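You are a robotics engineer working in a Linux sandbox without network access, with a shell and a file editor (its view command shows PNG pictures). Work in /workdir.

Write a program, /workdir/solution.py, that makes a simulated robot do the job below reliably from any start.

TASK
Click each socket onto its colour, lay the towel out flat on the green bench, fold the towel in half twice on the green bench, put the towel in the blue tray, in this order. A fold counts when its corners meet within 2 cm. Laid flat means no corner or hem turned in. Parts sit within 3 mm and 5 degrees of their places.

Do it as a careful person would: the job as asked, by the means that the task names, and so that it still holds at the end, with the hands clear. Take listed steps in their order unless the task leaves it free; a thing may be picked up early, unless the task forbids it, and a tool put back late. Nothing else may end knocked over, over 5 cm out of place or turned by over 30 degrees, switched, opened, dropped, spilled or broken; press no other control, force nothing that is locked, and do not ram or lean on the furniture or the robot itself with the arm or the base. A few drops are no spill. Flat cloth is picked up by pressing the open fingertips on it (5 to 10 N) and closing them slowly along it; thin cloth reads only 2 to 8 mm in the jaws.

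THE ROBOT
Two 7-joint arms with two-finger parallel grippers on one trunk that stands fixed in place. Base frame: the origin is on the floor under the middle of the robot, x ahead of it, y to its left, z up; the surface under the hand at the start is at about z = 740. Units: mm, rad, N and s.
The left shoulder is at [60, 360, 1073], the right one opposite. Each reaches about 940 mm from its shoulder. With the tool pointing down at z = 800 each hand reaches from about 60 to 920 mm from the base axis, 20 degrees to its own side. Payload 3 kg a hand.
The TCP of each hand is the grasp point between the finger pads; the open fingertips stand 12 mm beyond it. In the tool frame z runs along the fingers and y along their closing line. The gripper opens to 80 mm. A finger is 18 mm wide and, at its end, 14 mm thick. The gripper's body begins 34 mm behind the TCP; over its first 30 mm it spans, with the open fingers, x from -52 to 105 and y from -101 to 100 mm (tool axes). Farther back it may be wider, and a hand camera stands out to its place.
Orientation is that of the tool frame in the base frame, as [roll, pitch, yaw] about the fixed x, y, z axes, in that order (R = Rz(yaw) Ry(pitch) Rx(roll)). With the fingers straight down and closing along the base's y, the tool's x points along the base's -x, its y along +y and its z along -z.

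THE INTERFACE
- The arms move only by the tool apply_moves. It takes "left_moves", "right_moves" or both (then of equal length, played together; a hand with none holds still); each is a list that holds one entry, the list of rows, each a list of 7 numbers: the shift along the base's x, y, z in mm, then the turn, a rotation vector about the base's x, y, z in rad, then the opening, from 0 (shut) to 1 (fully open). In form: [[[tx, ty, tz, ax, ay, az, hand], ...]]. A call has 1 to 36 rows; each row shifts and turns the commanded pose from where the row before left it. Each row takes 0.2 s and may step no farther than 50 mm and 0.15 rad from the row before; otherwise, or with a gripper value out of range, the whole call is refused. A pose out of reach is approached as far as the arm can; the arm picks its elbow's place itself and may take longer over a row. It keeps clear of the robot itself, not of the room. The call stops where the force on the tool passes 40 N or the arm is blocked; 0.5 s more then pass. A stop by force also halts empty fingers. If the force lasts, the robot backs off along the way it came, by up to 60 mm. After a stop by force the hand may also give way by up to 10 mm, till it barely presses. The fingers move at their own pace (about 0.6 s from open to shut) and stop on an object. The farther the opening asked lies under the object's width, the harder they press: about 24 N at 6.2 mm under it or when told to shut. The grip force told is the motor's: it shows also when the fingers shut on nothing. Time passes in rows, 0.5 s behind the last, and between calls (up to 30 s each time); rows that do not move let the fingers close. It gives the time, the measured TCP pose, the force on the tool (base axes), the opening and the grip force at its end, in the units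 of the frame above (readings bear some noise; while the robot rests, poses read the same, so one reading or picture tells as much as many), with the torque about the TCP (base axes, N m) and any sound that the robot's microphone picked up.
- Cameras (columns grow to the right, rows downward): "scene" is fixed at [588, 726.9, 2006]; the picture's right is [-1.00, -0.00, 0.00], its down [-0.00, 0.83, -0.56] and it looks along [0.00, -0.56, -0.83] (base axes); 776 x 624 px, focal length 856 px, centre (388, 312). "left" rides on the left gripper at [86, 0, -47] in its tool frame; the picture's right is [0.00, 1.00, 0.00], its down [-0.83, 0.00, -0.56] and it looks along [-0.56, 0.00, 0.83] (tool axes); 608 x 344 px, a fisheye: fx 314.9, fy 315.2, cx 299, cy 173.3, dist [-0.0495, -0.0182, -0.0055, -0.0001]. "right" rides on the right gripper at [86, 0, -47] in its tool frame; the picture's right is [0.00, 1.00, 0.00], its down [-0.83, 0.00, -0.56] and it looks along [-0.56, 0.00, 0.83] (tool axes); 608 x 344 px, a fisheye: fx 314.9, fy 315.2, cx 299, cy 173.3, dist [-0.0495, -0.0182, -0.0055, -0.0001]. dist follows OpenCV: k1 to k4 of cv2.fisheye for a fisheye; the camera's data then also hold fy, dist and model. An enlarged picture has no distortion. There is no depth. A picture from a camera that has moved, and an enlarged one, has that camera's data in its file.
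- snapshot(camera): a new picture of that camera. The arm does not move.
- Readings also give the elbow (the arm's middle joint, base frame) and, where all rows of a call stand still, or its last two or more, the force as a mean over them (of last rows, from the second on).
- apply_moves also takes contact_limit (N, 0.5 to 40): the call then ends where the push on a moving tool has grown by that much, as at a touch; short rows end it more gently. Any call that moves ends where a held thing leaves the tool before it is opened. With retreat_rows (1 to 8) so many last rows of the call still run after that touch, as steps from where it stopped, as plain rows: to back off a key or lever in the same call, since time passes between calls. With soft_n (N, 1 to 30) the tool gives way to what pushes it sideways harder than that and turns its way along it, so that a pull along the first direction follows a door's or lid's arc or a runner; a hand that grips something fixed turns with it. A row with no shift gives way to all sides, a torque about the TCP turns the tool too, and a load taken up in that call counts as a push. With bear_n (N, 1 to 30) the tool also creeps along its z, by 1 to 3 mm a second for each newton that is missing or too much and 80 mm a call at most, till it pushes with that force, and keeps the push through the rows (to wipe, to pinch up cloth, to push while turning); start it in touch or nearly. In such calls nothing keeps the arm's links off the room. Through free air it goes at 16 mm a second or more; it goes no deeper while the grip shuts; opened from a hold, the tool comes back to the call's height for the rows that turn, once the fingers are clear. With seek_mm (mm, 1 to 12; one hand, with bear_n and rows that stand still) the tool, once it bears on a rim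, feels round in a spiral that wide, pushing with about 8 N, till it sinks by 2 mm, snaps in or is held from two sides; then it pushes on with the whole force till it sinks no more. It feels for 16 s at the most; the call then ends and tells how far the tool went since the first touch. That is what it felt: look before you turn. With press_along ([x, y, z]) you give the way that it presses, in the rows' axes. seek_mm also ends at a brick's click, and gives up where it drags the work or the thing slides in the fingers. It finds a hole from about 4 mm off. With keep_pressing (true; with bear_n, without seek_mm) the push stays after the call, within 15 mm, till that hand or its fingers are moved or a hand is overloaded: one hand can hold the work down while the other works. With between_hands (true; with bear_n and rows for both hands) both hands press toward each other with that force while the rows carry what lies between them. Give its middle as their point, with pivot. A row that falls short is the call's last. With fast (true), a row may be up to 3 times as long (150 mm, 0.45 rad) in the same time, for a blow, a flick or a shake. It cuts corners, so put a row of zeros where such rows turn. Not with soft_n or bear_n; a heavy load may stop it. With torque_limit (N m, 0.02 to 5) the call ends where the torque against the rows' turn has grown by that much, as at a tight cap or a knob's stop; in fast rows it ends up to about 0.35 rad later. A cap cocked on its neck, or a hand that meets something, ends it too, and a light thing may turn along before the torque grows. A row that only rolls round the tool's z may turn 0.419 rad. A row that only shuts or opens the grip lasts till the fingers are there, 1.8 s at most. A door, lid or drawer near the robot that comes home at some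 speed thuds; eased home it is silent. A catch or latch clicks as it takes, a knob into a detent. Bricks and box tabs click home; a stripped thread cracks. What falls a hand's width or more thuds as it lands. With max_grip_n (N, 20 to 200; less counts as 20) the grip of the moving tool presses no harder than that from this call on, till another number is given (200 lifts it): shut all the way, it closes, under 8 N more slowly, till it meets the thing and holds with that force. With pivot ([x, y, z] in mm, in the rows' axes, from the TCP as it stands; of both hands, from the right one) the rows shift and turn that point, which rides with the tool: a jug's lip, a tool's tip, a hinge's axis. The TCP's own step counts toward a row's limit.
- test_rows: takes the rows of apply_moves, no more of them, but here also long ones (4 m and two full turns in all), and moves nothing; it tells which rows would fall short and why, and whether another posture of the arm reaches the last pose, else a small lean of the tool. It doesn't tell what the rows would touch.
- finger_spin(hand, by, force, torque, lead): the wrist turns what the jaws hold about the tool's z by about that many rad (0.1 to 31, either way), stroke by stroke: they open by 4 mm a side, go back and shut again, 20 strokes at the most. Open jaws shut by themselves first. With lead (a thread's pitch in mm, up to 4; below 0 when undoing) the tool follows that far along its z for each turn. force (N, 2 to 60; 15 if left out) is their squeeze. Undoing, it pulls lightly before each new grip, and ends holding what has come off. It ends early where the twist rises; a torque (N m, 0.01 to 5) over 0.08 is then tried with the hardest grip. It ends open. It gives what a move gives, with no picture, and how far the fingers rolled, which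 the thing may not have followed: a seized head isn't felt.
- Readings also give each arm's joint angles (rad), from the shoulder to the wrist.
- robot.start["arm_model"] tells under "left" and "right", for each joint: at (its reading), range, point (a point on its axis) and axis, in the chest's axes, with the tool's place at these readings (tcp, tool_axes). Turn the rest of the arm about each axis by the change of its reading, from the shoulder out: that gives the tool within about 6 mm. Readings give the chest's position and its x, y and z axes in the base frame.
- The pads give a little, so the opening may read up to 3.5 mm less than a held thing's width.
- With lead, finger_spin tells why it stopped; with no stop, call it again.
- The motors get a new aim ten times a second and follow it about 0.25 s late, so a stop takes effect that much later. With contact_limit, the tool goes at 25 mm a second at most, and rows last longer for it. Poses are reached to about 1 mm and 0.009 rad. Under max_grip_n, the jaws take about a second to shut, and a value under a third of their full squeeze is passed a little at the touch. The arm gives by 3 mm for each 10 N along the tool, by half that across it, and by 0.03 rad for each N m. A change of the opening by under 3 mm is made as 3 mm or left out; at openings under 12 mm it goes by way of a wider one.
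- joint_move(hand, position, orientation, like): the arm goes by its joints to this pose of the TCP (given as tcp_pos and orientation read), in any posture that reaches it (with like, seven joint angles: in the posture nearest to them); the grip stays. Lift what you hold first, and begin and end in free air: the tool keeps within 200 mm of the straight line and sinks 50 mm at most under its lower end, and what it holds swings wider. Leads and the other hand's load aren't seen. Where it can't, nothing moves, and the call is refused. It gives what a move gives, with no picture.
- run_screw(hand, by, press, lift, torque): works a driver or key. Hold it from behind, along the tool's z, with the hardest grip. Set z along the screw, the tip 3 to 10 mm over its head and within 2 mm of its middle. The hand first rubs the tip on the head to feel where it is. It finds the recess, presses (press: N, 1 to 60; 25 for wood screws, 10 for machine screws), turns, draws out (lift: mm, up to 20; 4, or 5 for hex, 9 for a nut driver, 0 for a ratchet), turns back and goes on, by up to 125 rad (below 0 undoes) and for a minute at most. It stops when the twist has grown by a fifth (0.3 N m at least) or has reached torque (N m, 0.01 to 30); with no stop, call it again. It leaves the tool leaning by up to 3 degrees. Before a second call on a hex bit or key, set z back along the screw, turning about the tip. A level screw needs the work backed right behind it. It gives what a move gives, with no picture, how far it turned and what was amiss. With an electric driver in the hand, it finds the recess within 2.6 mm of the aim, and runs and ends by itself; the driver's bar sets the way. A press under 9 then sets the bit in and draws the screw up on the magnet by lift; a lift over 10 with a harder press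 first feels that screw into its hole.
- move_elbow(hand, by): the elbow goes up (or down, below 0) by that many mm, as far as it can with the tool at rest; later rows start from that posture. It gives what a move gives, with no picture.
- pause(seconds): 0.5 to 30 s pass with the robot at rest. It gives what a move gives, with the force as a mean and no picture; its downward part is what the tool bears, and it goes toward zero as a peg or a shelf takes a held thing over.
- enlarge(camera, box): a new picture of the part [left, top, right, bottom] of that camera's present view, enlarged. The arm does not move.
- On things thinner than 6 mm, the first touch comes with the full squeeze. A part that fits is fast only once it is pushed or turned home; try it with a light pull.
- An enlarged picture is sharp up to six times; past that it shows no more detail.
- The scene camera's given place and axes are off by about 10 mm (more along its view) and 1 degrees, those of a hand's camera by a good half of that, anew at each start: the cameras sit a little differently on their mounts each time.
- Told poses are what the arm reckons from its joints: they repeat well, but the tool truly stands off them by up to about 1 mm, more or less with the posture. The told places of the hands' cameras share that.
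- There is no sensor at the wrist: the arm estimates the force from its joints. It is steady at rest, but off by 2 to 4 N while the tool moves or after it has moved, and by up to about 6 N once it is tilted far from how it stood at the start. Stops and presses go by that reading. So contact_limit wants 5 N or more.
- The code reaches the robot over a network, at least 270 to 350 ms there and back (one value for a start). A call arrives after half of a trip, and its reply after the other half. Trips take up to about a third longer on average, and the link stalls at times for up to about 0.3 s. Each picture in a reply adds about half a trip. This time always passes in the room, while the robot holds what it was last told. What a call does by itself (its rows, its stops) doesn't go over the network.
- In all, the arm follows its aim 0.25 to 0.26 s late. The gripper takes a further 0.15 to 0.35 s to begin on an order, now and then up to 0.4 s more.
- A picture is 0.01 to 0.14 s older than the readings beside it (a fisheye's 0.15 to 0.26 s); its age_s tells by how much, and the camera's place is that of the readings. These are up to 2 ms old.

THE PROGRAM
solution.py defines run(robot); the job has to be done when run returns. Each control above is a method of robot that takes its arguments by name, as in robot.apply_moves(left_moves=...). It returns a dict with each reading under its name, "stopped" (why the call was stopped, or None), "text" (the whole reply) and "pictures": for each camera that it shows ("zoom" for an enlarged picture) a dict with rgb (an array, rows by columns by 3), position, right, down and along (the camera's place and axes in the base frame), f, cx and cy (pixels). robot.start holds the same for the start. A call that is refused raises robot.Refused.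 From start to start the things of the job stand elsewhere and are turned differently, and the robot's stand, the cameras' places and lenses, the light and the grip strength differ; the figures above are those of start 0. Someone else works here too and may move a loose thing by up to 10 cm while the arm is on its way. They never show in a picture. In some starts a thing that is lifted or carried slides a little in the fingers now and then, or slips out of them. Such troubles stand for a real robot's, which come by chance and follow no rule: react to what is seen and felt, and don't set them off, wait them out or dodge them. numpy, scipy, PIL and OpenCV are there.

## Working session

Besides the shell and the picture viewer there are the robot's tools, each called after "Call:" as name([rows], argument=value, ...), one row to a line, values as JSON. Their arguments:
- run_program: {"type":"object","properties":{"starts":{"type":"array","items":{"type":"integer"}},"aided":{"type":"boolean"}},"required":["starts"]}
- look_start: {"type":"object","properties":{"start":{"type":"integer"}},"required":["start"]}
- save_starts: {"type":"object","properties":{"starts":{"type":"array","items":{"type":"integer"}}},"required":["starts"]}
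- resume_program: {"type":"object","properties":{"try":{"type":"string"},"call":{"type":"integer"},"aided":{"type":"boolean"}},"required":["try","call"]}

Start 0 reads:
clock: 0.0
left_tcp_pos: [473.6, 296.7, 1005.2]
left_orientation: [3.141, 0.0, -3.142]
left_wrist_force: [0.0, 0.0, 0.0]
left_moment: [0.0, 0.0, 0.0]
left_gripper_width: 80.0
left_grip_force: 0.1
left_joint angles: [0.066, -0.302, 0.086, 2.58, 0.033, 0.862, 0.127]
left_elbow: [44.0, 354.0, 1398.9]
right_tcp_pos: [563.0, -196.7, 1067.4]
right_orientation: [-3.141, 0.0, -3.14]
right_wrist_force: [0.0, 0.0, 0.0]
right_moment: [0.0, 0.0, 0.0]
right_gripper_width: 80.0
right_grip_force: 0.1
right_joint angles: [0.22, -0.052, 0.093, 2.14, 0.005, 1.052, 0.309]
right_elbow: [123.0, -338.2, 1393.0]
chest position: [0.1, 0.0, 1072.9]
chest axes: [[1.0, 0.0004, 0.0], [-0.0004, 1.0, 0.0], [0.0, 0.0, 1.0]]
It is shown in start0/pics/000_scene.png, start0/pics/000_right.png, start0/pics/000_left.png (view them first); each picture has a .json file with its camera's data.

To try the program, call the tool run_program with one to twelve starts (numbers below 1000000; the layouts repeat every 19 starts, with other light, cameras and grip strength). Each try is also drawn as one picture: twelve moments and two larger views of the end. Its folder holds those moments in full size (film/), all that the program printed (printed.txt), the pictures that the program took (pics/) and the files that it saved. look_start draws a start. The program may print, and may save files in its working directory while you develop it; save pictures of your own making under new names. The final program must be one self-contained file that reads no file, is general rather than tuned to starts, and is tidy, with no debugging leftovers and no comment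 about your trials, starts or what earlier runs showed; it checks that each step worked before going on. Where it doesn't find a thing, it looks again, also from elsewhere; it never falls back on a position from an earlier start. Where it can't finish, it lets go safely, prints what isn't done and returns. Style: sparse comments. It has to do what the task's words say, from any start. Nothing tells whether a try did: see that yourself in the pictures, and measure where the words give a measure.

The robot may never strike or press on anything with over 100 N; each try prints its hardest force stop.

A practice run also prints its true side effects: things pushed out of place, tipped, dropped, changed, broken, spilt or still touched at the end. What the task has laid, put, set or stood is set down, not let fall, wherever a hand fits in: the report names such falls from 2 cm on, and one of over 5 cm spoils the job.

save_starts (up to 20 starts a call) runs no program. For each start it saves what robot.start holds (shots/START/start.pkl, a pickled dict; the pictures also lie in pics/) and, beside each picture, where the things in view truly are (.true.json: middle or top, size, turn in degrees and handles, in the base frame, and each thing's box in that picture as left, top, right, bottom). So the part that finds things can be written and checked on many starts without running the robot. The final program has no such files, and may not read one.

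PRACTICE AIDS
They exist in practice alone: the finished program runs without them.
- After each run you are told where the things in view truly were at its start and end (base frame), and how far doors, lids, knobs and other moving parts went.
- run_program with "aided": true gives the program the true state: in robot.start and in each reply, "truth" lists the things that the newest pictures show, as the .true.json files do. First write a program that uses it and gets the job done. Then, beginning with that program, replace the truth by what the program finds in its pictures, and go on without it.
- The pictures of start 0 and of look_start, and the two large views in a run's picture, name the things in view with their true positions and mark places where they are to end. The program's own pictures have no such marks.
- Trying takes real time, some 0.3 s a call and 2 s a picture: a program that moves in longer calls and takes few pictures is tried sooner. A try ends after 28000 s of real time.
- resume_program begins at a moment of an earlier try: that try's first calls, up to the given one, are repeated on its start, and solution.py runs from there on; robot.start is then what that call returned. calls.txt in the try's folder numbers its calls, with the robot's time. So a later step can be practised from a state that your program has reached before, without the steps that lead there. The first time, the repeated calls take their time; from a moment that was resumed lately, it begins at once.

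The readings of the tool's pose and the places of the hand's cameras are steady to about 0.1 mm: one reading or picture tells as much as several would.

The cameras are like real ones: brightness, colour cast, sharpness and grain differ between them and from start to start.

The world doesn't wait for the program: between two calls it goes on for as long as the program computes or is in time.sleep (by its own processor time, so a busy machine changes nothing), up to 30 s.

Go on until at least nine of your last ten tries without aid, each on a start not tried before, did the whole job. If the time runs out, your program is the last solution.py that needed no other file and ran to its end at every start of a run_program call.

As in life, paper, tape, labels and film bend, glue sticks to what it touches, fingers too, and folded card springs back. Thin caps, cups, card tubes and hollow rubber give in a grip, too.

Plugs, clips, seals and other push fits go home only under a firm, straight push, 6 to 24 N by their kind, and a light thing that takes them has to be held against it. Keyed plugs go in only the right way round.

```bash
cd /workdir; ls -laR . | head -60; cat start0/pics/*.json; nproc; free -g; python3 -c "import cv2, scipy, numpy; print(cv2.__version__, scipy.__version__, numpy.__version__)"
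```

```text
.:
total 16
drwxr-xr-x  4 agent agent 4096 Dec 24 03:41 .
drwxr-xr-x 22 root  root  4096 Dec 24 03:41 ..
drwxr-xr-x  2 agent agent 4096 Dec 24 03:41 pics
drwxr-xr-x  3 agent agent 4096 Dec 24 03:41 start0

./pics:
total 8
drwxr-xr-x 2 agent agent 4096 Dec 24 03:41 .
drwxr-xr-x 4 agent agent 4096 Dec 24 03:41 ..

./start0:
total 12
drwxr-xr-x 3 agent agent 4096 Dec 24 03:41 .
drwxr-xr-x 4 agent agent 4096 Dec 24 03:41 ..
drwxr-xr-x 2 agent agent 4096 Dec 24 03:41 pics

./start0/pics:
total 1144
drwxr-xr-x 2 agent agent   4096 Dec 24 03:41 .
drwxr-xr-x 3 agent agent   4096 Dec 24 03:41 ..
-rw-r--r-- 1 agent agent    271 Jan  1  1970 000_left.json
-rw-r--r-- 1 agent agent 300727 Jan  1  1970 000_left.png
-rw-r--r-- 1 agent agent    269 Jan  1  1970 000_right.json
-rw-r--r-- 1 agent agent 221117 Jan  1  1970 000_right.png
-rw-r--r-- 1 agent agent    190 Jan  1  1970 000_scene.json
-rw-r--r-- 1 agent agent 625585 Jan  1  1970 000_scene.png
{"position": [388.5, 297.9, 1051.9], "right": [0.0009, 1.0, 0.0012], "down": [0.8272, -0.0014, 0.5619], "along": [0.5619, 0.0005, -0.8272], "f": 314.9, "cx": 299.0, "cy": 173.3, "fy": 315.2, "dist": [-0.0495, -0.0182, -0.0055, -0.0001], "model": "fisheye", "age_s": 0.23}{"position": [478.0, -197.0, 1114.6], "right": [-0.0003, 1.0, 0.0004], "down": [0.827, -0.0, 0.5622], "along": [0.5622, 0.0005, -0.827], "f": 314.9, "cx": 299.0, "cy": 173.3, "fy": 315.2, "dist": [-0.0495, -0.0182, -0.0055, -0.0001], "model": "fisheye", "age_s": 0.187}{"position": [588.0, 726.9, 2006.0], "right": [-1.0, -0.0025, 0.0], "down": [-0.0021, 0.8285, -0.56], "along": [0.0014, -0.56, -0.8285], "f": 856.2, "cx": 388.0, "cy": 312.0, "age_s": 0.109}2
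               total        used        free      shared  buff/cache   available
Mem:               3           0           3           0           0           3
Swap:              0           0           0
4.12.0 1.16.1 2.3.5
```

View /workdir/start0/pics/000_scene.png

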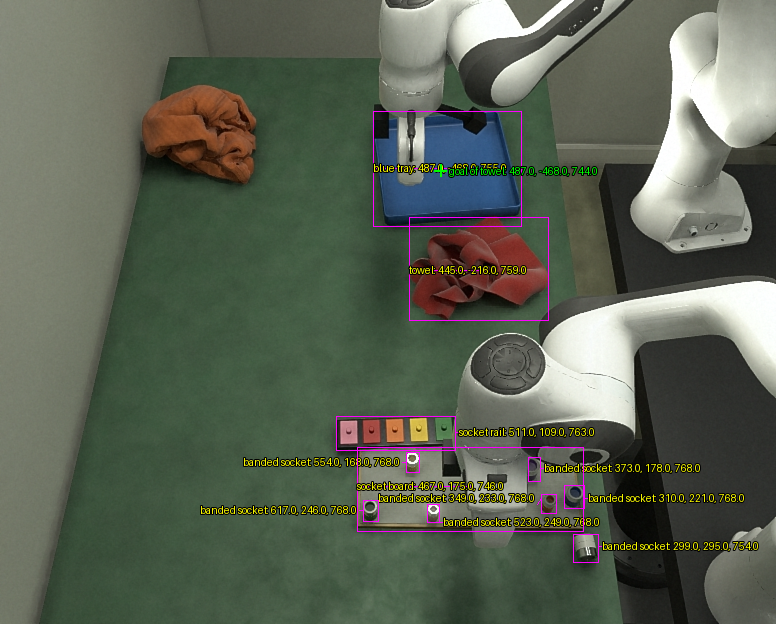

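View /workdir/start0/pics/000_right.png

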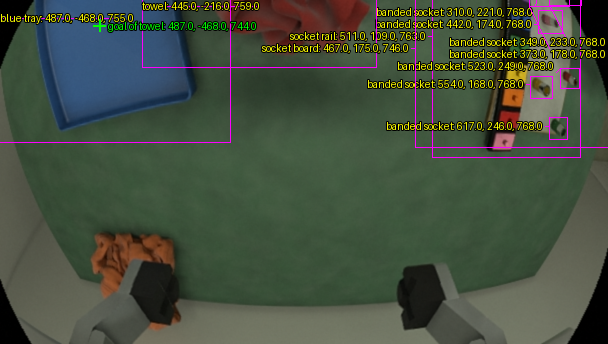

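View /workdir/start0/pics/000_left.png

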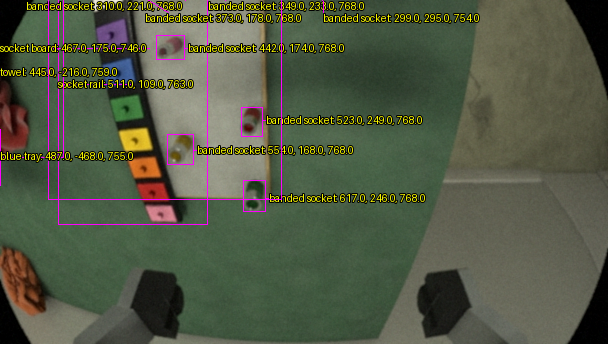

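Call:
save_starts(starts=[0,1,2,3,4,5,6,7,8,9,10,11,12,13,14,15,16,17,18])

```text
shots/0: start.pkl, pics/000_scene.true.json, pics/000_right.true.json, pics/000_left.true.json
shots/1: start.pkl, pics/000_scene.true.json, pics/000_right.true.json, pics/000_left.true.json
shots/2: start.pkl, pics/000_scene.true.json, pics/000_right.true.json, pics/000_left.true.json
shots/3: start.pkl, pics/000_scene.true.json, pics/000_right.true.json, pics/000_left.true.json
shots/4: start.pkl, pics/000_scene.true.json, pics/000_right.true.json, pics/000_left.true.json
shots/5: start.pkl, pics/000_scene.true.json, pics/000_right.true.json, pics/000_left.true.json
shots/6: start.pkl, pics/000_scene.true.json, pics/000_right.true.json, pics/000_left.true.json
shots/7: start.pkl, pics/000_scene.true.json, pics/000_right.true.json, pics/000_left.true.json
shots/8: start.pkl, pics/000_scene.true.json, pics/000_right.true.json, pics/000_left.true.json
shots/9: start.pkl, pics/000_scene.true.json, pics/000_right.true.json, pics/000_left.true.json
shots/10: start.pkl, pics/000_scene.true.json, pics/000_right.true.json, pics/000_left.true.json
shots/11: start.pkl, pics/000_scene.true.json, pics/000_right.true.json, pics/000_left.true.json
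shots/12: start.pkl, pics/000_scene.true.json, pics/000_right.true.json, pics/000_left.true.json
shots/13: start.pkl, pics/000_scene.true.json, pics/000_right.true.json, pics/000_left.true.json
shots/14: start.pkl, pics/000_scene.true.json, pics/000_right.true.json, pics/000_left.true.json
shots/15: start.pkl, pics/000_scene.true.json, pics/000_right.true.json, pics/000_left.true.json
shots/16: start.pkl, pics/000_scene.true.json, pics/000_right.true.json, pics/000_left.true.json
shots/17: start.pkl, pics/000_scene.true.json, pics/000_right.true.json, pics/000_left.true.json
shots/18: start.pkl, pics/000_scene.true.json, pics/000_right.true.json, pics/000_left.true.json
```

```bash
cd /workdir; ls -R shots/0; cat shots/0/pics/000_scene.true.json; python3 -c "
import pickle
d=pickle.load(open('shots/0/start.pkl','rb'))
for k,v in d.items():
    if k=='pictures':
        for c,p in v.items(): print(c,{a:(b if a!='rgb' else b.shape) for a,b in p.items()})
    else: print(k,repr(v))
"
```

```text
shots/0:
pics
start.pkl

shots/0/pics:
000_left.json
000_left.png
000_left.true.json
000_right.json
000_right.png
000_right.true.json
000_scene.json
000_scene.png
000_scene.true.json
{"time_s": 0.0, "things": [{"name": "socket rail", "centre": [511.0, 109.0, 763.0], "size": [50.0, 326.0, 23.0], "yaw": 93.0, "tilt": 0, "foot_top_z": [752.0, 775.0], "box": [336, 416, 455, 450]}, {"name": "banded socket", "centre": [442.0, 174.0, 768.0], "size": [17.0, 17.0, 32.0], "yaw": 19.0, "tilt": 0, "foot_top_z": [752.0, 784.0]}, {"name": "banded socket", "centre": [523.0, 249.0, 768.0], "size": [17.0, 17.0, 32.0], "yaw": -172.0, "tilt": 0, "foot_top_z": [752.0, 784.0], "box": [427, 504, 439, 522]}, {"name": "banded socket", "centre": [349.0, 233.0, 768.0], "size": [18.0, 18.0, 32.0], "yaw": 80.0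, "tilt": 0, "foot_top_z": [752.0, 784.0], "box": [541, 494, 556, 513]}, {"name": "banded socket", "centre": [554.0, 168.0, 768.0], "size": [19.0, 19.0, 32.0], "yaw": 155.0, "tilt": 0, "foot_top_z": [752.0, 784.0], "box": [406, 452, 419, 472]}, {"name": "banded socket", "centre": [617.0, 246.0, 768.0], "size": [22.0, 22.0, 32.0], "yaw": 58.0, "tilt": 0, "foot_top_z": [752.0, 784.0], "box": [363, 500, 378, 521]}, {"name": "banded socket", "centre": [310.0, 221.0, 768.0], "size": [24.0, 24.0, 32.0], "yaw": -10.0, "tilt": 0, "foot_top_z": [752.0, 784.0], "box": [564, 485, 584, 508]}, {"name": "banded socket", "centre": [373.0, 178.0, 768.0], "size": [26.0, 26.0, 32.0], "yaw": -160.0, "tilt": 0, "foot_top_z": [752.0, 784.0], "box": [528, 457, 540, 481]}, {"name": "banded socket", "centre": [299.0, 295.0, 754.0], "size": [30.0, 30.0, 32.0], "yaw": -175.0, "tilt": 90, "foot_top_z": [736.0, 773.0], "box": [573, 534, 598, 562]}, {"name": "towel", "centre": [445.0, -216.0, 759.0], "corners": [[308.0, -195.0, 756.0], [393.0, -355.0, 748.0], [552.0, -221.0, 758.0], [489.0, -112.0, 741.0]], "top_z": 800.0, "own_corners": [[482.0, -239.0, 741.0], [529.0, -127.0, 743.0], [366.0, -178.0, 741.0], [393.0, -355.0, 748.0]], "lies_open": 0.29, "box": [409, 217, 548, 320]}, {"name": "green bench", "top": [670.0, -160.0, 740.0], "size": [1280.0, 810.0], "yaw": -90.0}, {"name": "towel tray", "top": [487.0, -468.0, 744.0], "size": [254.0, 254.0], "yaw": -84.0}, {"name": "socket board", "centre": [467.0, 175.0, 746.0], "size": [180.0, 340.0, 12.0], "yaw": -90.0, "tilt": 0, "foot_top_z": [740.0, 752.0], "box": [357, 447, 583, 531]}, {"name": "blue tray", "centre": [487.0, -468.0, 755.0], "size": [260.0, 260.0, 30.0], "yaw": -84.0, "tilt": 0, "foot_top_z": [740.0, 770.0], "box": [373, 111, 521, 226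]}]}stopped None
text 'clock: 0.0\nleft_tcp_pos: [473.6, 296.7, 1005.2]\nleft_orientation: [3.141, 0.0, -3.142]\nleft_wrist_force: [0.0, 0.0, 0.0]\nleft_moment: [0.0, 0.0, 0.0]\nleft_gripper_width: 80.0\nleft_grip_force: 0.1\nleft_joint angles: [0.066, -0.302, 0.086, 2.58, 0.033, 0.862, 0.127]\nleft_elbow: [44.0, 354.0, 1398.9]\nright_tcp_pos: [563.0, -196.7, 1067.4]\nright_orientation: [-3.141, 0.0, -3.14]\nright_wrist_force: [0.0, 0.0, 0.0]\nright_moment: [0.0, 0.0, 0.0]\nright_gripper_width: 80.0\nright_grip_force: 0.1\nright_joint angles: [0.22, -0.052, 0.093, 2.14, 0.005, 1.052, 0.309]\nright_elbow: [123.0, -338.2, 1393.0]\nchest position: [0.1, 0.0, 1072.9]\nchest axes: [[1.0, 0.0004, 0.0], [-0.0004, 1.0, 0.0], [0.0, 0.0, 1.0]]'
clock 0.0
left_tcp_pos [473.6, 296.7, 1005.2]
left_orientation [3.141, 0.0, -3.142]
left_wrist_force [0.0, 0.0, 0.0]
left_moment [0.0, 0.0, 0.0]
left_gripper_width 80.0
left_grip_force 0.1
left_joint angles [0.066, -0.302, 0.086, 2.58, 0.033, 0.862, 0.127]
left_elbow [44.0, 354.0, 1398.9]
right_tcp_pos [563.0, -196.7, 1067.4]
right_orientation [-3.141, 0.0, -3.14]
right_wrist_force [0.0, 0.0, 0.0]
right_moment [0.0, 0.0, 0.0]
right_gripper_width 80.0
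right_grip_force 0.1
right_joint angles [0.22, -0.052, 0.093, 2.14, 0.005, 1.052, 0.309]
right_elbow [123.0, -338.2, 1393.0]
chest position [0.1, 0.0, 1072.9]
chest axes [[1.0, 0.0004, 0.0], [-0.0004, 1.0, 0.0], [0.0, 0.0, 1.0]]
scene {'position': array([ 588. ,  726.9, 2006. ]), 'right': array([-1.    , -0.0025,  0.    ]), 'down': array([-0.0021,  0.8285, -0.56  ]), 'along': array([ 0.0014, -0.56  , -0.8285]), 'f': 856.2, 'cx': 388.0, 'cy': 312.0, 'age_s': 0.109, 'rgb': (624, 776, 3)}
right {'position': array([ 478. , -197. , 1114.6]), 'right': array([-3.e-04,  1.e+00,  4.e-04]), 'down': array([ 0.827 , -0.    ,  0.5622]), 'along': array([ 5.622e-01,  5.000e-04, -8.270e-01]), 'f': 314.9, 'cx': 299.0, 'cy': 173.3, 'fy': 315.2, 'dist': array([-0.0495, -0.0182, -0.0055, -0.0001]), 'model': 'fisheye', 'age_s': 0.187, 'rgb': (344, 608, 3)}
left {'position': array([ 388.5,  297.9, 1051.9]), 'right': array([9.0e-04, 1.0e+00, 1.2e-03]), 'down': array([ 0.8272, -0.0014,  0.5619]), 'along': array([ 5.619e-01,  5.000e-04, -8.272e-01]), 'f': 314.9, 'cx': 299.0, 'cy': 173.3, 'fy': 315.2, 'dist': array([-0.0495, -0.0182, -0.0055, -0.0001]), 'model': 'fisheye', 'age_s': 0.23, 'rgb': (344, 608, 3)}
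arm_model {'left': {'at': [0.06632, -0.30142, 0.08604, 2.57942, 0.03281, 0.86272, 0.12671], 'range': [[-2.86234, 2.86234], [-1.72788, 1.72788], [-2.86234, 2.86234], [0.10472, 3.03687], [-2.86234, 2.86234], [-0.57596, 3.12414], [-3.64774, 2.07694]], 'point': [[60.0, 360.0, 0.0], [60.0, 360.0, 0.0], [-33.6, 366.2, 301.8], [44.2, 353.9, 326.2], [386.5, 307.6, 139.1], [386.5, 307.6, 139.1], [473.8, 296.5, 32.1]], 'axis': [[0.0, 0.0, -1.0], [0.0663, 0.9978, 0.0], [0.2962, -0.0197, -0.9549], [0.1479, 0.9887, 0.0255], [-0.7536, 0.096, 0.6503], [0.1268, 0.9919, 0.0005], [-0.0001, -0.0005, 1.0]], 'slides': [False, False, False, False, False, False, False], 'tcp': [473.8, 296.5, -67.9], 'tool_axes': [[-1.0, 0.0005, -0.0001], [0.0005, 1.0, 0.0005], [0.0001, 0.0005, -1.0]]}, 'right': {'at': [0.21991, -0.05201, 0.09215, 2.14047, 0.00524, 1.05261, 0.3084], 'range': [[-2.86234, 2.86234], [-1.72788, 1.72788], [-2.86234, 2.86234], [0.10472, 3.03687], [-2.86234, 2.86234], [-0.57596, 3.12414], [-3.64774, 2.07694]], 'point': [[60.0, -360.0, 0.0], [60.0, -360.0, 0.0], [44.0, -363.6, 315.6], [122.4, -338.3, 319.8], [479.0, -223.9, 201.4], [479.0, -223.9, 201.4], [562.8, -197.2, 94.4]], 'axis': [[0.0, 0.0, 1.0], [-0.2181, 0.9759, 0.0], [-0.0507, -0.0113, 0.9987], [-0.3068, 0.9518, -0.0048], [0.8277, 0.2643, -0.4951], [-0.3043, 0.9526, -0.0002], [0.0002, -0.0001, -1.0]], 'slides': [False, False, False, False, False, False, False], 'tcp': [562.9, -197.2, -5.6], 'tool_axes': [[-1.0, -0.0008, -0.0002], [-0.0008, 1.0, -0.0001], [0.0002, -0.0001, -1.0]]}}
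```

```bash
cd /workdir; mkdir -p dev; python3 -c "
import pickle, numpy as np, cv2
ims=[]
for s in range(19):
    d=pickle.load(open(f'shots/{s}/start.pkl','rb'))
    p=d['scene'] if 'scene' in d else d['pictures']['scene']
    im=p['rgb'][:,:,::-1].copy()
    print(s,im.shape,p['position'],p['along'],p['f'], d['left_tcp_pos'], d['right_tcp_pos'], d['chest position'])
    cv2.putText(im,str(s),(10,30),0,1,(0,255,255),2)
    ims.append(cv2.resize(im,(776,624)))
ims.append(ims[0]*0)
for k in range(5):
    g=ims[4*k:4*k+4]
    cv2.imwrite(f'dev/m{k}.png',np.vstack([np.hstack(g[:2]),np.hstack(g[2:])]))
print(d.keys())
"
python3 -c "
import json
for s in range(19):
    t=json.load(open(f'/workdir/shots/{s}/pics/000_scene.true.json'))['things']
    print('---',s)
    for x in t:
        if x['name']=='banded socket': print('   sock',x['centre'],x['size'][0],x['tilt'],x['yaw'],end=';')
    print()
    for x in t:
        if x['name'] not in('banded socket','towel tray'): print('  ',{k:v for k,v in x.items() if k not in('box','corners')})
"
```

```text
0 (624, 776, 3) [ 588.   726.9 2006. ] [ 0.0014 -0.56   -0.8285] 856.2 [473.6, 296.7, 1005.2] [563.0, -196.7, 1067.4] [0.1, 0.0, 1072.9]
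1 (624, 776, 3) [  -73.1 -1024.2  1829.3] [ 0.4162  0.6169 -0.668 ] 783.7 [526.0, 199.0, 1006.0] [509.2, -201.3, 998.7] [-0.1, -0.1, 1073.1]
2 (624, 776, 3) [ 851.1  710.6 1439.9] [-0.3473 -0.6836 -0.6419] 650.4 [525.1, 307.0, 1056.0] [538.9, -163.2, 1020.7] [0.1, -0.1, 1072.7]
3 (624, 776, 3) [ -97.2  864.1 2292. ] [ 0.3438 -0.4713 -0.8122] 857.2 [554.4, 345.2, 989.7] [572.6, -263.4, 1008.2] [0.1, -0.0, 1072.9]
4 (624, 776, 3) [ 980.8  624.9 1706.1] [-0.3212 -0.457  -0.8295] 523.4 [415.9, 386.8, 993.4] [479.8, -70.4, 1040.5] [0.1, 0.1, 1073.2]
5 (624, 776, 3) [ 749.5 1241.1 2158. ] [-0.1089 -0.6892 -0.7164] 857.2 [535.9, 353.5, 1013.9] [583.0, -105.3, 1083.0] [-0.1, 0.0, 1073.0]
6 (624, 776, 3) [ 937.1  947.7 1788. ] [-0.2923 -0.6592 -0.6929] 808.8 [542.8, 299.7, 1048.3] [641.8, -126.7, 1052.8] [-0.2, 0.1, 1073.0]
7 (624, 776, 3) [ 884.1  955.4 1816. ] [-0.1973 -0.6803 -0.7059] 816.7 [494.8, 315.6, 1095.9] [526.4, -196.6, 1048.0] [0.0, -0.1, 1072.9]
8 (624, 776, 3) [ 907.3  753.2 1447.1] [-0.3695 -0.6722 -0.6416] 621.1 [591.0, 295.2, 1081.5] [631.8, -213.6, 1050.8] [-0.1, -0.0, 1073.0]
9 (624, 776, 3) [1006.3  348.9 1763.7] [-0.3629 -0.2785 -0.8892] 590.5 [444.4, 326.9, 1021.1] [593.9, -165.4, 1029.0] [0.0, -0.3, 1073.0]
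10 (624, 776, 3) [ 823.2  906.4 1854.1] [-0.2329 -0.6283 -0.7423] 811.4 [479.4, 280.1, 1060.2] [560.2, -172.3, 1053.2] [0.2, 0.1, 1073.1]
11 (624, 776, 3) [ 545.7 1100.4 1593.5] [ 0.0756 -0.8291 -0.5539] 857.2 [576.0, 305.0, 1087.4] [486.4, -221.7, 1079.8] [-0.0, 0.0, 1073.0]
12 (624, 776, 3) [ 856.3  814.8 1549.9] [-0.2381 -0.5948 -0.7678] 706.3 [535.2, 392.8, 999.3] [657.8, -41.6, 1024.8] [0.1, 0.2, 1073.0]
13 (624, 776, 3) [1045.   801.7 1459.2] [-0.4193 -0.6259 -0.6576] 626.7 [463.9, 400.3, 1087.9] [546.9, -93.2, 1009.9] [0.1, 0.0, 1073.1]
14 (624, 776, 3) [  47.8 -873.2 1505.5] [ 0.4536  0.6251 -0.6352] 713.3 [490.7, 283.2, 1057.6] [637.4, -208.8, 1083.7] [0.0, -0.1, 1073.0]
15 (624, 776, 3) [ 161.1  783.1 1941.8] [ 0.3232 -0.5228 -0.7888] 821.5 [528.1, 332.4, 1065.9] [657.8, -177.7, 1036.9] [0.2, -0.1, 1073.1]
16 (624, 776, 3) [ 903.9  792.  1431. ] [-0.3797 -0.6789 -0.6285] 639.9 [520.7, 452.0, 1003.6] [406.6, -61.5, 1076.8] [-0.0, 0.1, 1073.0]
17 (624, 776, 3) [ 953.8  686.4 1641.1] [-0.3484 -0.4967 -0.795 ] 570.4 [406.2, 395.8, 1043.7] [480.0, -69.9, 1042.3] [0.1, -0.1, 1073.2]
18 (624, 776, 3) [ 788.2  637.5 1597.9] [-0.319  -0.5681 -0.7586] 568.0 [477.8, 204.0, 1097.0] [644.5, -193.5, 1026.3] [-0.1, 0.1, 1072.9]
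dict_keys(['stopped', 'text', 'clock', 'left_tcp_pos', 'left_orientation', 'left_wrist_force', 'left_moment', 'left_gripper_width', 'left_grip_force', 'left_joint angles', 'left_elbow', 'right_tcp_pos', 'right_orientation', 'right_wrist_force', 'right_moment', 'right_gripper_width', 'right_grip_force', 'right_joint angles', 'right_elbow', 'chest position', 'chest axes', 'pictures', 'arm_model'])
--- 0
   sock [442.0, 174.0, 768.0] 17.0 0 19.0;   sock [523.0, 249.0, 768.0] 17.0 0 -172.0;   sock [349.0, 233.0, 768.0] 18.0 0 80.0;   sock [554.0, 168.0, 768.0] 19.0 0 155.0;   sock [617.0, 246.0, 768.0] 22.0 0 58.0;   sock [310.0, 221.0, 768.0] 24.0 0 -10.0;   sock [373.0, 178.0, 768.0] 26.0 0 -160.0;   sock [299.0, 295.0, 754.0] 30.0 90 -175.0;
   {'name': 'socket rail', 'centre': [511.0, 109.0, 763.0], 'size': [50.0, 326.0, 23.0], 'yaw': 93.0, 'tilt': 0, 'foot_top_z': [752.0, 775.0]}
   {'name': 'towel', 'centre': [445.0, -216.0, 759.0], 'top_z': 800.0, 'own_corners': [[482.0, -239.0, 741.0], [529.0, -127.0, 743.0], [366.0, -178.0, 741.0], [393.0, -355.0, 748.0]], 'lies_open': 0.29}
   {'name': 'green bench', 'top': [670.0, -160.0, 740.0], 'size': [1280.0, 810.0], 'yaw': -90.0}
   {'name': 'socket board', 'centre': [467.0, 175.0, 746.0], 'size': [180.0, 340.0, 12.0], 'yaw': -90.0, 'tilt': 0, 'foot_top_z': [740.0, 752.0]}
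   {'name': 'blue tray', 'centre': [487.0, -468.0, 755.0], 'size': [260.0, 260.0, 30.0], 'yaw': -84.0, 'tilt': 0, 'foot_top_z': [740.0, 770.0]}
--- 1
   sock [380.0, 153.0, 768.0] 17.0 0 -46.0;   sock [473.0, 164.0, 768.0] 17.0 0 34.0;   sock [287.0, 255.0, 749.0] 18.0 90 16.0;   sock [486.0, 235.0, 768.0] 19.0 0 -100.0;   sock [599.0, 256.0, 768.0] 22.0 0 48.0;   sock [328.0, 136.0, 768.0] 24.0 0 -19.0;   sock [560.0, 173.0, 768.0] 26.0 0 158.0;   sock [427.0, 160.0, 768.0] 30.0 0 -8.0;
   {'name': 'socket rail', 'centre': [508.0, 73.0, 763.0], 'size': [50.0, 326.0, 23.0], 'yaw': 87.0, 'tilt': 0, 'foot_top_z': [752.0, 775.0]}
   {'name': 'towel', 'centre': [481.0, -207.0, 759.0], 'top_z': 813.0, 'own_corners': [[507.0, -233.0, 741.0], [554.0, -121.0, 746.0], [446.0, -127.0, 741.0], [407.0, -338.0, 754.0]], 'lies_open': 0.3}
   {'name': 'green bench', 'top': [670.0, -160.0, 740.0], 'size': [1280.0, 810.0], 'yaw': -90.0}
   {'name': 'socket board', 'centre': [461.0, 155.0, 746.0], 'size': [180.0, 340.0, 12.0], 'yaw': -82.0, 'tilt': 0, 'foot_top_z': [740.0, 752.0]}
   {'name': 'blue tray', 'centre': [443.0, -479.0, 755.0], 'size': [260.0, 260.0, 30.0], 'yaw': -102.0, 'tilt': 0, 'foot_top_z': [740.0, 770.0]}
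--- 2
   sock [508.0, 159.0, 768.0] 17.0 0 -169.0;   sock [552.0, 249.0, 768.0] 17.0 0 40.0;   sock [368.0, 245.0, 768.0] 18.0 0 -154.0;   sock [513.0, 227.0, 768.0] 19.0 0 58.0;   sock [471.0, 163.0, 768.0] 22.0 0 -65.0;   sock [306.0, 188.0, 768.0] 24.0 0 -114.0;   sock [423.0, 287.0, 753.0] 26.0 90 -1.0;   sock [363.0, 138.0, 768.0] 30.0 0 154.0;
   {'name': 'socket rail', 'centre': [572.0, 67.0, 762.0], 'size': [50.0, 326.0, 23.0], 'yaw': -97.0, 'tilt': 16, 'foot_top_z': [740.0, 784.0]}
   {'name': 'towel', 'centre': [466.0, -168.0, 760.0], 'top_z': 809.0, 'own_corners': [[490.0, -194.0, 741.0], [544.0, -95.0, 750.0], [424.0, -86.0, 741.0], [405.0, -312.0, 769.0]], 'lies_open': 0.28}
   {'name': 'green bench', 'top': [670.0, -160.0, 740.0], 'size': [1280.0, 810.0], 'yaw': -90.0}
   {'name': 'socket board', 'centre': [469.0, 167.0, 746.0], 'size': [180.0, 340.0, 12.0], 'yaw': -91.0, 'tilt': 0, 'foot_top_z': [740.0, 752.0]}
   {'name': 'blue tray', 'centre': [447.0, -415.0, 755.0], 'size': [260.0, 260.0, 30.0], 'yaw': -91.0, 'tilt': 0, 'foot_top_z': [740.0, 770.0]}
--- 3
   sock [504.0, 254.0, 768.0] 17.0 0 75.0;   sock [570.0, 194.0, 768.0] 17.0 0 88.0;   sock [275.0, 211.0, 749.0] 18.0 90 67.0;   sock [442.0, 228.0, 768.0] 19.0 0 -1.0;   sock [480.0, 220.0, 768.0] 22.0 0 -88.0;   sock [409.0, 185.0, 768.0] 24.0 0 -11.0;   sock [311.0, 254.0, 768.0] 26.0 0 -117.0;   sock [373.0, 244.0, 768.0] 30.0 0 21.0;
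   {'name': 'socket rail', 'centre': [465.0, 112.0, 763.0], 'size': [50.0, 326.0, 23.0], 'yaw': -90.0, 'tilt': 0, 'foot_top_z': [752.0, 775.0]}
   {'name': 'towel', 'centre': [434.0, -137.0, 765.0], 'top_z': 820.0, 'own_corners': [[455.0, -172.0, 741.0], [519.0, -80.0, 745.0], [405.0, -52.0, 741.0], [366.0, -241.0, 741.0]], 'lies_open': 0.21}
   {'name': 'green bench', 'top': [670.0, -160.0, 740.0], 'size': [1280.0, 810.0], 'yaw': -90.0}
   {'name': 'socket board', 'centre': [465.0, 170.0, 746.0], 'size': [180.0, 340.0, 12.0], 'yaw': -90.0, 'tilt': 0, 'foot_top_z': [740.0, 752.0]}
   {'name': 'blue tray', 'centre': [505.0, -515.0, 755.0], 'size': [260.0, 260.0, 30.0], 'yaw': -94.0, 'tilt': 0, 'foot_top_z': [740.0, 770.0]}
--- 4
   sock [532.0, 304.0, 768.0] 17.0 0 173.0;   sock [628.0, 431.0, 748.0] 17.0 92 1.0;   sock [425.0, 311.0, 768.0] 18.0 0 -70.0;   sock [446.0, 351.0, 768.0] 19.0 0 -159.0;   sock [721.0, 376.0, 768.0] 22.0 0 -176.0;   sock [406.0, 359.0, 768.0] 24.0 0 -88.0;   sock [606.0, 336.0, 768.0] 26.0 0 -67.0;   sock [547.0, 383.0, 768.0] 30.0 0 80.0;
   {'name': 'socket rail', 'centre': [569.0, 243.0, 763.0], 'size': [50.0, 326.0, 23.0], 'yaw': -87.0, 'tilt': 0, 'foot_top_z': [752.0, 775.0]}
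   {'name': 'towel', 'centre': [607.0, -27.0, 760.0], 'top_z': 804.0, 'own_corners': [[644.0, -54.0, 741.0], [656.0, 58.0, 755.0], [557.0, 36.0, 741.0], [592.0, -166.0, 741.0]], 'lies_open': 0.25}
   {'name': 'green bench', 'top': [770.0, -10.0, 740.0], 'size': [1280.0, 810.0], 'yaw': -90.0}
   {'name': 'socket board', 'centre': [566.0, 301.0, 746.0], 'size': [180.0, 340.0, 12.0], 'yaw': -87.0, 'tilt': 0, 'foot_top_z': [740.0, 752.0]}
   {'name': 'blue tray', 'centre': [612.0, -366.0, 755.0], 'size': [260.0, 260.0, 30.0], 'yaw': -97.0, 'tilt': 0, 'foot_top_z': [740.0, 770.0]}
--- 5
   sock [596.0, 278.0, 768.0] 17.0 0 176.0;   sock [690.0, 291.0, 768.0] 17.0 0 -16.0;   sock [503.0, 270.0, 768.0] 18.0 0 81.0;   sock [467.0, 295.0, 768.0] 19.0 0 74.0;   sock [700.0, 237.0, 768.0] 22.0 0 -88.0;   sock [634.0, 303.0, 768.0] 24.0 0 150.0;   sock [543.0, 342.0, 753.0] 26.0 90 11.0;   sock [407.0, 219.0, 768.0] 30.0 0 136.0;
   {'name': 'socket rail', 'centre': [563.0, 154.0, 763.0], 'size': [50.0, 326.0, 23.0], 'yaw': -88.0, 'tilt': 0, 'foot_top_z': [752.0, 775.0]}
   {'name': 'towel', 'centre': [517.0, -169.0, 763.0], 'top_z': 818.0, 'own_corners': [[542.0, -186.0, 741.0], [588.0, -84.0, 743.0], [474.0, -122.0, 741.0], [471.0, -293.0, 741.0]], 'lies_open': 0.22}
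   {'name': 'green bench', 'top': [770.0, -110.0, 740.0], 'size': [1280.0, 810.0], 'yaw': -90.0}
   {'name': 'socket board', 'centre': [561.0, 212.0, 746.0], 'size': [180.0, 340.0, 12.0], 'yaw': -88.0, 'tilt': 0, 'foot_top_z': [740.0, 752.0]}
--- 6
   sock [453.0, 232.0, 768.0] 17.0 0 -76.0;   sock [642.0, 242.0, 768.0] 17.0 0 -127.0;   sock [362.0, 258.0, 768.0] 18.0 0 -24.0;   sock [535.0, 288.0, 768.0] 19.0 0 -90.0;   sock [594.0, 240.0, 768.0] 22.0 0 -142.0;   sock [412.0, 258.0, 768.0] 24.0 0 71.0;   sock [542.0, 236.0, 768.0] 26.0 0 123.0;   sock [665.0, 353.0, 754.0] 30.0 90 -168.0;
   {'name': 'socket rail', 'centre': [539.0, 119.0, 760.0], 'size': [50.0, 326.0, 23.0], 'yaw': 92.0, 'tilt': 19, 'foot_top_z': [740.0, 781.0]}
   {'name': 'towel', 'centre': [516.0, -120.0, 760.0], 'top_z': 803.0, 'own_corners': [[540.0, -144.0, 741.0], [595.0, -45.0, 749.0], [485.0, -46.0, 741.0], [437.0, -253.0, 742.0]], 'lies_open': 0.27}
   {'name': 'green bench', 'top': [720.0, -110.0, 740.0], 'size': [1280.0, 810.0], 'yaw': -90.0}
   {'name': 'socket board', 'centre': [515.0, 220.0, 746.0], 'size': [180.0, 340.0, 12.0], 'yaw': -90.0, 'tilt': 0, 'foot_top_z': [740.0, 752.0]}
--- 7
   sock [556.0, 210.0, 768.0] 17.0 0 107.0;   sock [682.0, 209.0, 768.0] 17.0 0 -20.0;   sock [636.0, 276.0, 768.0] 18.0 0 40.0;   sock [676.0, 288.0, 768.0] 19.0 0 -67.0;   sock [722.0, 249.0, 768.0] 22.0 0 -139.0;   sock [627.0, 209.0, 768.0] 24.0 0 -10.0;   sock [399.0, 252.0, 768.0] 26.0 0 -150.0;   sock [548.0, 288.0, 768.0] 30.0 0 127.0;
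   {'name': 'socket rail', 'centre': [557.0, 156.0, 763.0], 'size': [50.0, 326.0, 23.0], 'yaw': -97.0, 'tilt': 0, 'foot_top_z': [752.0, 775.0]}
   {'name': 'towel', 'centre': [534.0, -50.0, 761.0], 'top_z': 813.0, 'own_corners': [[547.0, -87.0, 741.0], [635.0, -8.0, 742.0], [557.0, 22.0, 741.0], [451.0, -161.0, 743.0]], 'lies_open': 0.21}
   {'name': 'green bench', 'top': [770.0, -110.0, 740.0], 'size': [1280.0, 810.0], 'yaw': -90.0}
   {'name': 'socket board', 'centre': [565.0, 214.0, 746.0], 'size': [180.0, 340.0, 12.0], 'yaw': -97.0, 'tilt': 0, 'foot_top_z': [740.0, 752.0]}
   {'name': 'blue tray', 'centre': [578.0, -475.0, 755.0], 'size': [260.0, 260.0, 30.0], 'yaw': -117.0, 'tilt': 0, 'foot_top_z': [740.0, 770.0]}
--- 8
   sock [654.0, 311.0, 768.0] 17.0 0 -67.0;   sock [584.0, 243.0, 768.0] 17.0 0 -169.0;   sock [455.0, 341.0, 749.0] 18.0 90 173.0;   sock [523.0, 311.0, 768.0] 19.0 0 80.0;   sock [414.0, 241.0, 768.0] 22.0 0 -178.0;   sock [468.0, 245.0, 768.0] 24.0 0 -106.0;   sock [537.0, 247.0, 768.0] 26.0 0 -105.0;   sock [363.0, 229.0, 768.0] 30.0 0 33.0;
   {'name': 'socket rail', 'centre': [530.0, 171.0, 763.0], 'size': [50.0, 326.0, 23.0], 'yaw': -86.0, 'tilt': 0, 'foot_top_z': [752.0, 775.0]}
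   {'name': 'towel', 'centre': [508.0, -52.0, 761.0], 'top_z': 809.0, 'own_corners': [[525.0, -86.0, 741.0], [611.0, -30.0, 751.0], [531.0, 43.0, 741.0], [410.0, -160.0, 741.0]], 'lies_open': 0.25}
   {'name': 'green bench', 'top': [720.0, -110.0, 740.0], 'size': [1280.0, 810.0], 'yaw': -90.0}
   {'name': 'socket board', 'centre': [526.0, 229.0, 746.0], 'size': [180.0, 340.0, 12.0], 'yaw': -86.0, 'tilt': 0, 'foot_top_z': [740.0, 752.0]}
   {'name': 'blue tray', 'centre': [496.0, -450.0, 755.0], 'size': [260.0, 260.0, 30.0], 'yaw': -96.0, 'tilt': 0, 'foot_top_z': [740.0, 770.0]}
--- 9
   sock [601.0, 255.0, 768.0] 17.0 0 -66.0;   sock [554.0, 277.0, 768.0] 17.0 0 -36.0;   sock [400.0, 320.0, 756.0] 18.0 0 -65.0;   sock [564.0, 229.0, 768.0] 19.0 0 78.0;   sock [351.0, 224.0, 768.0] 22.0 0 -71.0;   sock [345.0, 343.0, 752.0] 24.0 90 11.0;   sock [349.0, 269.0, 768.0] 26.0 0 -40.0;   sock [439.0, 229.0, 768.0] 30.0 0 147.0;
   {'name': 'socket rail', 'centre': [515.0, 162.0, 763.0], 'size': [50.0, 326.0, 23.0], 'yaw': -90.0, 'tilt': 0, 'foot_top_z': [752.0, 775.0]}
   {'name': 'towel', 'centre': [526.0, -78.0, 761.0], 'top_z': 815.0, 'own_corners': [[551.0, -105.0, 741.0], [603.0, -2.0, 745.0], [491.0, -9.0, 741.0], [490.0, -202.0, 741.0]], 'lies_open': 0.22}
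   {'name': 'green bench', 'top': [720.0, -110.0, 740.0], 'size': [1280.0, 810.0], 'yaw': -90.0}
   {'name': 'socket board', 'centre': [515.0, 220.0, 746.0], 'size': [180.0, 340.0, 12.0], 'yaw': -90.0, 'tilt': 0, 'foot_top_z': [740.0, 752.0]}
   {'name': 'blue tray', 'centre': [498.0, -428.0, 755.0], 'size': [260.0, 260.0, 30.0], 'yaw': -95.0, 'tilt': 0, 'foot_top_z': [740.0, 770.0]}
--- 10
   sock [357.0, 291.0, 768.0] 17.0 0 -106.0;   sock [535.0, 331.0, 748.0] 17.0 92 3.0;   sock [334.0, 171.0, 768.0] 18.0 0 68.0;   sock [480.0, 212.0, 768.0] 19.0 0 19.0;   sock [460.0, 274.0, 768.0] 22.0 0 -36.0;   sock [376.0, 211.0, 768.0] 24.0 0 78.0;   sock [518.0, 234.0, 768.0] 26.0 0 -88.0;   sock [397.0, 279.0, 768.0] 30.0 0 -88.0;
   {'name': 'socket rail', 'centre': [585.0, 119.0, 762.0], 'size': [50.0, 326.0, 23.0], 'yaw': 104.0, 'tilt': 11, 'foot_top_z': [740.0, 785.0]}
   {'name': 'towel', 'centre': [466.0, -118.0, 761.0], 'top_z': 810.0, 'own_corners': [[490.0, -144.0, 741.0], [544.0, -45.0, 749.0], [430.0, -41.0, 741.0], [397.0, -253.0, 758.0]], 'lies_open': 0.28}
   {'name': 'green bench', 'top': [670.0, -110.0, 740.0], 'size': [1280.0, 810.0], 'yaw': -90.0}
   {'name': 'socket board', 'centre': [458.0, 212.0, 746.0], 'size': [180.0, 340.0, 12.0], 'yaw': -88.0, 'tilt': 0, 'foot_top_z': [740.0, 752.0]}
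   {'name': 'blue tray', 'centre': [431.0, -357.0, 755.0], 'size': [260.0, 260.0, 30.0], 'yaw': -87.0, 'tilt': 0, 'foot_top_z': [740.0, 770.0]}
--- 11
   sock [359.0, 159.0, 768.0] 17.0 0 157.0;   sock [582.0, 246.0, 768.0] 17.0 0 -52.0;   sock [602.0, 299.0, 749.0] 18.0 90 2.0;   sock [670.0, 240.0, 768.0] 19.0 0 39.0;   sock [437.0, 179.0, 768.0] 22.0 0 -89.0;   sock [383.0, 92.0, 768.0] 24.0 0 4.0;   sock [522.0, 301.0, 753.0] 26.0 90 1.0;   sock [422.0, 245.0, 768.0] 30.0 0 36.0;
   {'name': 'socket rail', 'centre': [587.0, 112.0, 763.0], 'size': [50.0, 326.0, 23.0], 'yaw': -95.0, 'tilt': 0, 'foot_top_z': [752.0, 775.0]}
   {'name': 'towel', 'centre': [523.0, -182.0, 760.0], 'top_z': 812.0, 'own_corners': [[551.0, -214.0, 741.0], [598.0, -88.0, 745.0], [502.0, -104.0, 741.0], [431.0, -320.0, 743.0]], 'lies_open': 0.31}
   {'name': 'green bench', 'top': [720.0, -160.0, 740.0], 'size': [1280.0, 810.0], 'yaw': -90.0}
   {'name': 'socket board', 'centre': [525.0, 172.0, 746.0], 'size': [180.0, 340.0, 12.0], 'yaw': -87.0, 'tilt': 0, 'foot_top_z': [740.0, 752.0]}
   {'name': 'blue tray', 'centre': [461.0, -510.0, 755.0], 'size': [260.0, 260.0, 30.0], 'yaw': -89.0, 'tilt': 0, 'foot_top_z': [740.0, 770.0]}
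--- 12
   sock [462.0, 336.0, 768.0] 17.0 0 36.0;   sock [661.0, 420.0, 756.0] 17.0 0 141.0;   sock [523.0, 403.0, 768.0] 18.0 0 -17.0;   sock [564.0, 388.0, 768.0] 19.0 0 135.0;   sock [674.0, 348.0, 768.0] 22.0 0 -11.0;   sock [501.0, 340.0, 768.0] 24.0 0 178.0;   sock [592.0, 338.0, 768.0] 26.0 0 162.0;   sock [474.0, 450.0, 754.0] 30.0 90 6.0;
   {'name': 'socket rail', 'centre': [565.0, 262.0, 763.0], 'size': [50.0, 326.0, 23.0], 'yaw': -90.0, 'tilt': 0, 'foot_top_z': [752.0, 775.0]}
   {'name': 'towel', 'centre': [560.0, 15.0, 761.0], 'top_z': 805.0, 'own_corners': [[579.0, -23.0, 741.0], [658.0, 60.0, 743.0], [544.0, 85.0, 741.0], [452.0, -111.0, 741.0]], 'lies_open': 0.29}
   {'name': 'green bench', 'top': [770.0, -10.0, 740.0], 'size': [1280.0, 810.0], 'yaw': -90.0}
   {'name': 'socket board', 'centre': [565.0, 320.0, 746.0], 'size': [180.0, 340.0, 12.0], 'yaw': -90.0, 'tilt': 0, 'foot_top_z': [740.0, 752.0]}
   {'name': 'blue tray', 'centre': [566.0, -374.0, 755.0], 'size': [260.0, 260.0, 30.0], 'yaw': -56.0, 'tilt': 0, 'foot_top_z': [740.0, 770.0]}
--- 13
   sock [473.0, 328.0, 768.0] 17.0 0 -43.0;   sock [581.0, 314.0, 768.0] 17.0 0 -178.0;   sock [732.0, 360.0, 768.0] 18.0 0 -90.0;   sock [666.0, 349.0, 768.0] 19.0 0 136.0;   sock [592.0, 442.0, 750.0] 22.0 90 -162.0;   sock [548.0, 406.0, 768.0] 24.0 0 83.0;   sock [673.0, 403.0, 768.0] 26.0 0 -176.0;   sock [487.0, 453.0, 754.0] 30.0 90 -169.0;
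   {'name': 'socket rail', 'centre': [567.0, 266.0, 763.0], 'size': [50.0, 326.0, 23.0], 'yaw': -88.0, 'tilt': 0, 'foot_top_z': [752.0, 775.0]}
   {'name': 'towel', 'centre': [610.0, -14.0, 761.0], 'top_z': 813.0, 'own_corners': [[638.0, -51.0, 741.0], [716.0, 42.0, 744.0], [564.0, 52.0, 741.0], [540.0, -132.0, 741.0]], 'lies_open': 0.26}
   {'name': 'green bench', 'top': [770.0, -10.0, 740.0], 'size': [1280.0, 810.0], 'yaw': -90.0}
   {'name': 'blue tray', 'centre': [568.0, -329.0, 755.0], 'size': [260.0, 260.0, 30.0], 'yaw': -104.0, 'tilt': 0, 'foot_top_z': [740.0, 770.0]}
   {'name': 'socket board', 'centre': [565.0, 324.0, 746.0], 'size': [180.0, 340.0, 12.0], 'yaw': -88.0, 'tilt': 0, 'foot_top_z': [740.0, 752.0]}
--- 14
   sock [557.0, 181.0, 768.0] 17.0 0 -86.0;   sock [536.0, 243.0, 768.0] 17.0 0 33.0;   sock [326.0, 215.0, 768.0] 18.0 0 79.0;   sock [420.0, 231.0, 768.0] 19.0 0 112.0;   sock [619.0, 203.0, 768.0] 22.0 0 -90.0;   sock [483.0, 207.0, 768.0] 24.0 0 -166.0;   sock [622.0, 254.0, 768.0] 26.0 0 -24.0;   sock [375.0, 197.0, 768.0] 30.0 0 -107.0;
   {'name': 'socket rail', 'centre': [480.0, 125.0, 763.0], 'size': [50.0, 326.0, 23.0], 'yaw': -90.0, 'tilt': 0, 'foot_top_z': [752.0, 775.0]}
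   {'name': 'towel', 'centre': [420.0, -139.0, 760.0], 'top_z': 807.0, 'own_corners': [[458.0, -167.0, 741.0], [490.0, -46.0, 741.0], [372.0, -78.0, 751.0], [394.0, -301.0, 741.0]], 'lies_open': 0.31}
   {'name': 'green bench', 'top': [670.0, -160.0, 740.0], 'size': [1280.0, 810.0], 'yaw': -90.0}
   {'name': 'socket board', 'centre': [479.0, 183.0, 746.0], 'size': [180.0, 340.0, 12.0], 'yaw': -90.0, 'tilt': 0, 'foot_top_z': [740.0, 752.0]}
--- 15
   sock [435.0, 252.0, 768.0] 17.0 0 125.0;   sock [565.0, 310.0, 768.0] 17.0 0 -26.0;   sock [656.0, 300.0, 768.0] 18.0 0 79.0;   sock [500.0, 230.0, 768.0] 19.0 0 -178.0;   sock [604.0, 309.0, 768.0] 22.0 0 171.0;   sock [383.0, 235.0, 768.0] 24.0 0 156.0;   sock [571.0, 231.0, 768.0] 26.0 0 -100.0;   sock [380.0, 283.0, 768.0] 30.0 0 177.0;
   {'name': 'socket rail', 'centre': [510.0, 170.0, 763.0], 'size': [50.0, 326.0, 23.0], 'yaw': -88.0, 'tilt': 0, 'foot_top_z': [752.0, 775.0]}
   {'name': 'towel', 'centre': [521.0, -100.0, 762.0], 'top_z': 810.0, 'own_corners': [[556.0, -117.0, 741.0], [562.0, 12.0, 753.0], [452.0, -23.0, 741.0], [521.0, -249.0, 743.0]], 'lies_open': 0.25}
   {'name': 'green bench', 'top': [720.0, -110.0, 740.0], 'size': [1280.0, 810.0], 'yaw': -90.0}
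   {'name': 'socket board', 'centre': [508.0, 228.0, 746.0], 'size': [180.0, 340.0, 12.0], 'yaw': -88.0, 'tilt': 0, 'foot_top_z': [740.0, 752.0]}
   {'name': 'blue tray', 'centre': [551.0, -476.0, 755.0], 'size': [260.0, 260.0, 30.0], 'yaw': -97.0, 'tilt': 0, 'foot_top_z': [740.0, 770.0]}
--- 16
   sock [380.0, 306.0, 768.0] 17.0 0 -164.0;   sock [608.0, 268.0, 768.0] 17.0 0 -11.0;   sock [325.0, 352.0, 768.0] 18.0 0 -96.0;   sock [609.0, 310.0, 768.0] 19.0 0 142.0;   sock [543.0, 289.0, 768.0] 22.0 0 20.0;   sock [323.0, 314.0, 768.0] 24.0 0 6.0;   sock [421.0, 290.0, 768.0] 26.0 0 -106.0;   sock [517.0, 354.0, 768.0] 30.0 0 -153.0;
   {'name': 'socket rail', 'centre': [451.0, 213.0, 763.0], 'size': [50.0, 326.0, 23.0], 'yaw': -96.0, 'tilt': 0, 'foot_top_z': [752.0, 775.0]}
   {'name': 'towel', 'centre': [513.0, -98.0, 762.0], 'top_z': 819.0, 'own_corners': [[547.0, -104.0, 741.0], [577.0, 9.0, 744.0], [474.0, -20.0, 741.0], [498.0, -249.0, 741.0]], 'lies_open': 0.26}
   {'name': 'green bench', 'top': [670.0, -60.0, 740.0], 'size': [1280.0, 810.0], 'yaw': -90.0}
   {'name': 'socket board', 'centre': [457.0, 270.0, 746.0], 'size': [180.0, 340.0, 12.0], 'yaw': -96.0, 'tilt': 0, 'foot_top_z': [740.0, 752.0]}
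--- 17
   sock [517.0, 322.0, 768.0] 17.0 0 -40.0;   sock [434.0, 360.0, 768.0] 17.0 0 19.0;   sock [396.0, 328.0, 768.0] 18.0 0 -27.0;   sock [389.0, 387.0, 768.0] 19.0 0 73.0;   sock [478.0, 347.0, 768.0] 22.0 0 81.0;   sock [436.0, 312.0, 768.0] 24.0 0 86.0;   sock [613.0, 440.0, 753.0] 26.0 90 163.0;   sock [348.0, 394.0, 768.0] 30.0 0 88.0;
   {'name': 'socket rail', 'centre': [504.0, 252.0, 763.0], 'size': [50.0, 326.0, 23.0], 'yaw': -92.0, 'tilt': 0, 'foot_top_z': [752.0, 775.0]}
   {'name': 'towel', 'centre': [555.0, -10.0, 761.0], 'top_z': 813.0, 'own_corners': [[595.0, -40.0, 741.0], [623.0, 81.0, 742.0], [509.0, 64.0, 741.0], [540.0, -153.0, 741.0]], 'lies_open': 0.25}
   {'name': 'green bench', 'top': [720.0, -10.0, 740.0], 'size': [1280.0, 810.0], 'yaw': -90.0}
   {'name': 'socket board', 'centre': [507.0, 310.0, 746.0], 'size': [180.0, 340.0, 12.0], 'yaw': -92.0, 'tilt': 0, 'foot_top_z': [740.0, 752.0]}
   {'name': 'blue tray', 'centre': [560.0, -373.0, 755.0], 'size': [260.0, 260.0, 30.0], 'yaw': -80.0, 'tilt': 0, 'foot_top_z': [740.0, 770.0]}
--- 18
   sock [562.0, 190.0, 768.0] 17.0 0 138.0;   sock [630.0, 241.0, 768.0] 17.0 0 126.0;   sock [315.0, 293.0, 749.0] 18.0 90 -174.0;   sock [342.0, 187.0, 768.0] 19.0 0 13.0;   sock [517.0, 233.0, 768.0] 22.0 0 -4.0;   sock [390.0, 168.0, 768.0] 24.0 0 -128.0;   sock [486.0, 181.0, 768.0] 26.0 0 46.0;   sock [428.0, 246.0, 768.0] 30.0 0 -94.0;
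   {'name': 'socket rail', 'centre': [465.0, 112.0, 763.0], 'size': [50.0, 326.0, 23.0], 'yaw': -90.0, 'tilt': 0, 'foot_top_z': [752.0, 775.0]}
   {'name': 'towel', 'centre': [517.0, -145.0, 762.0], 'top_z': 820.0, 'own_corners': [[541.0, -165.0, 741.0], [615.0, -61.0, 741.0], [519.0, -64.0, 742.0], [458.0, -274.0, 747.0]], 'lies_open': 0.24}
   {'name': 'green bench', 'top': [670.0, -160.0, 740.0], 'size': [1280.0, 810.0], 'yaw': -90.0}
   {'name': 'socket board', 'centre': [465.0, 170.0, 746.0], 'size': [180.0, 340.0, 12.0], 'yaw': -90.0, 'tilt': 0, 'foot_top_z': [740.0, 752.0]}
   {'name': 'blue tray', 'centre': [496.0, -483.0, 755.0], 'size': [260.0, 260.0, 30.0], 'yaw': -63.0, 'tilt': 0, 'foot_top_z': [740.0, 770.0]}
```

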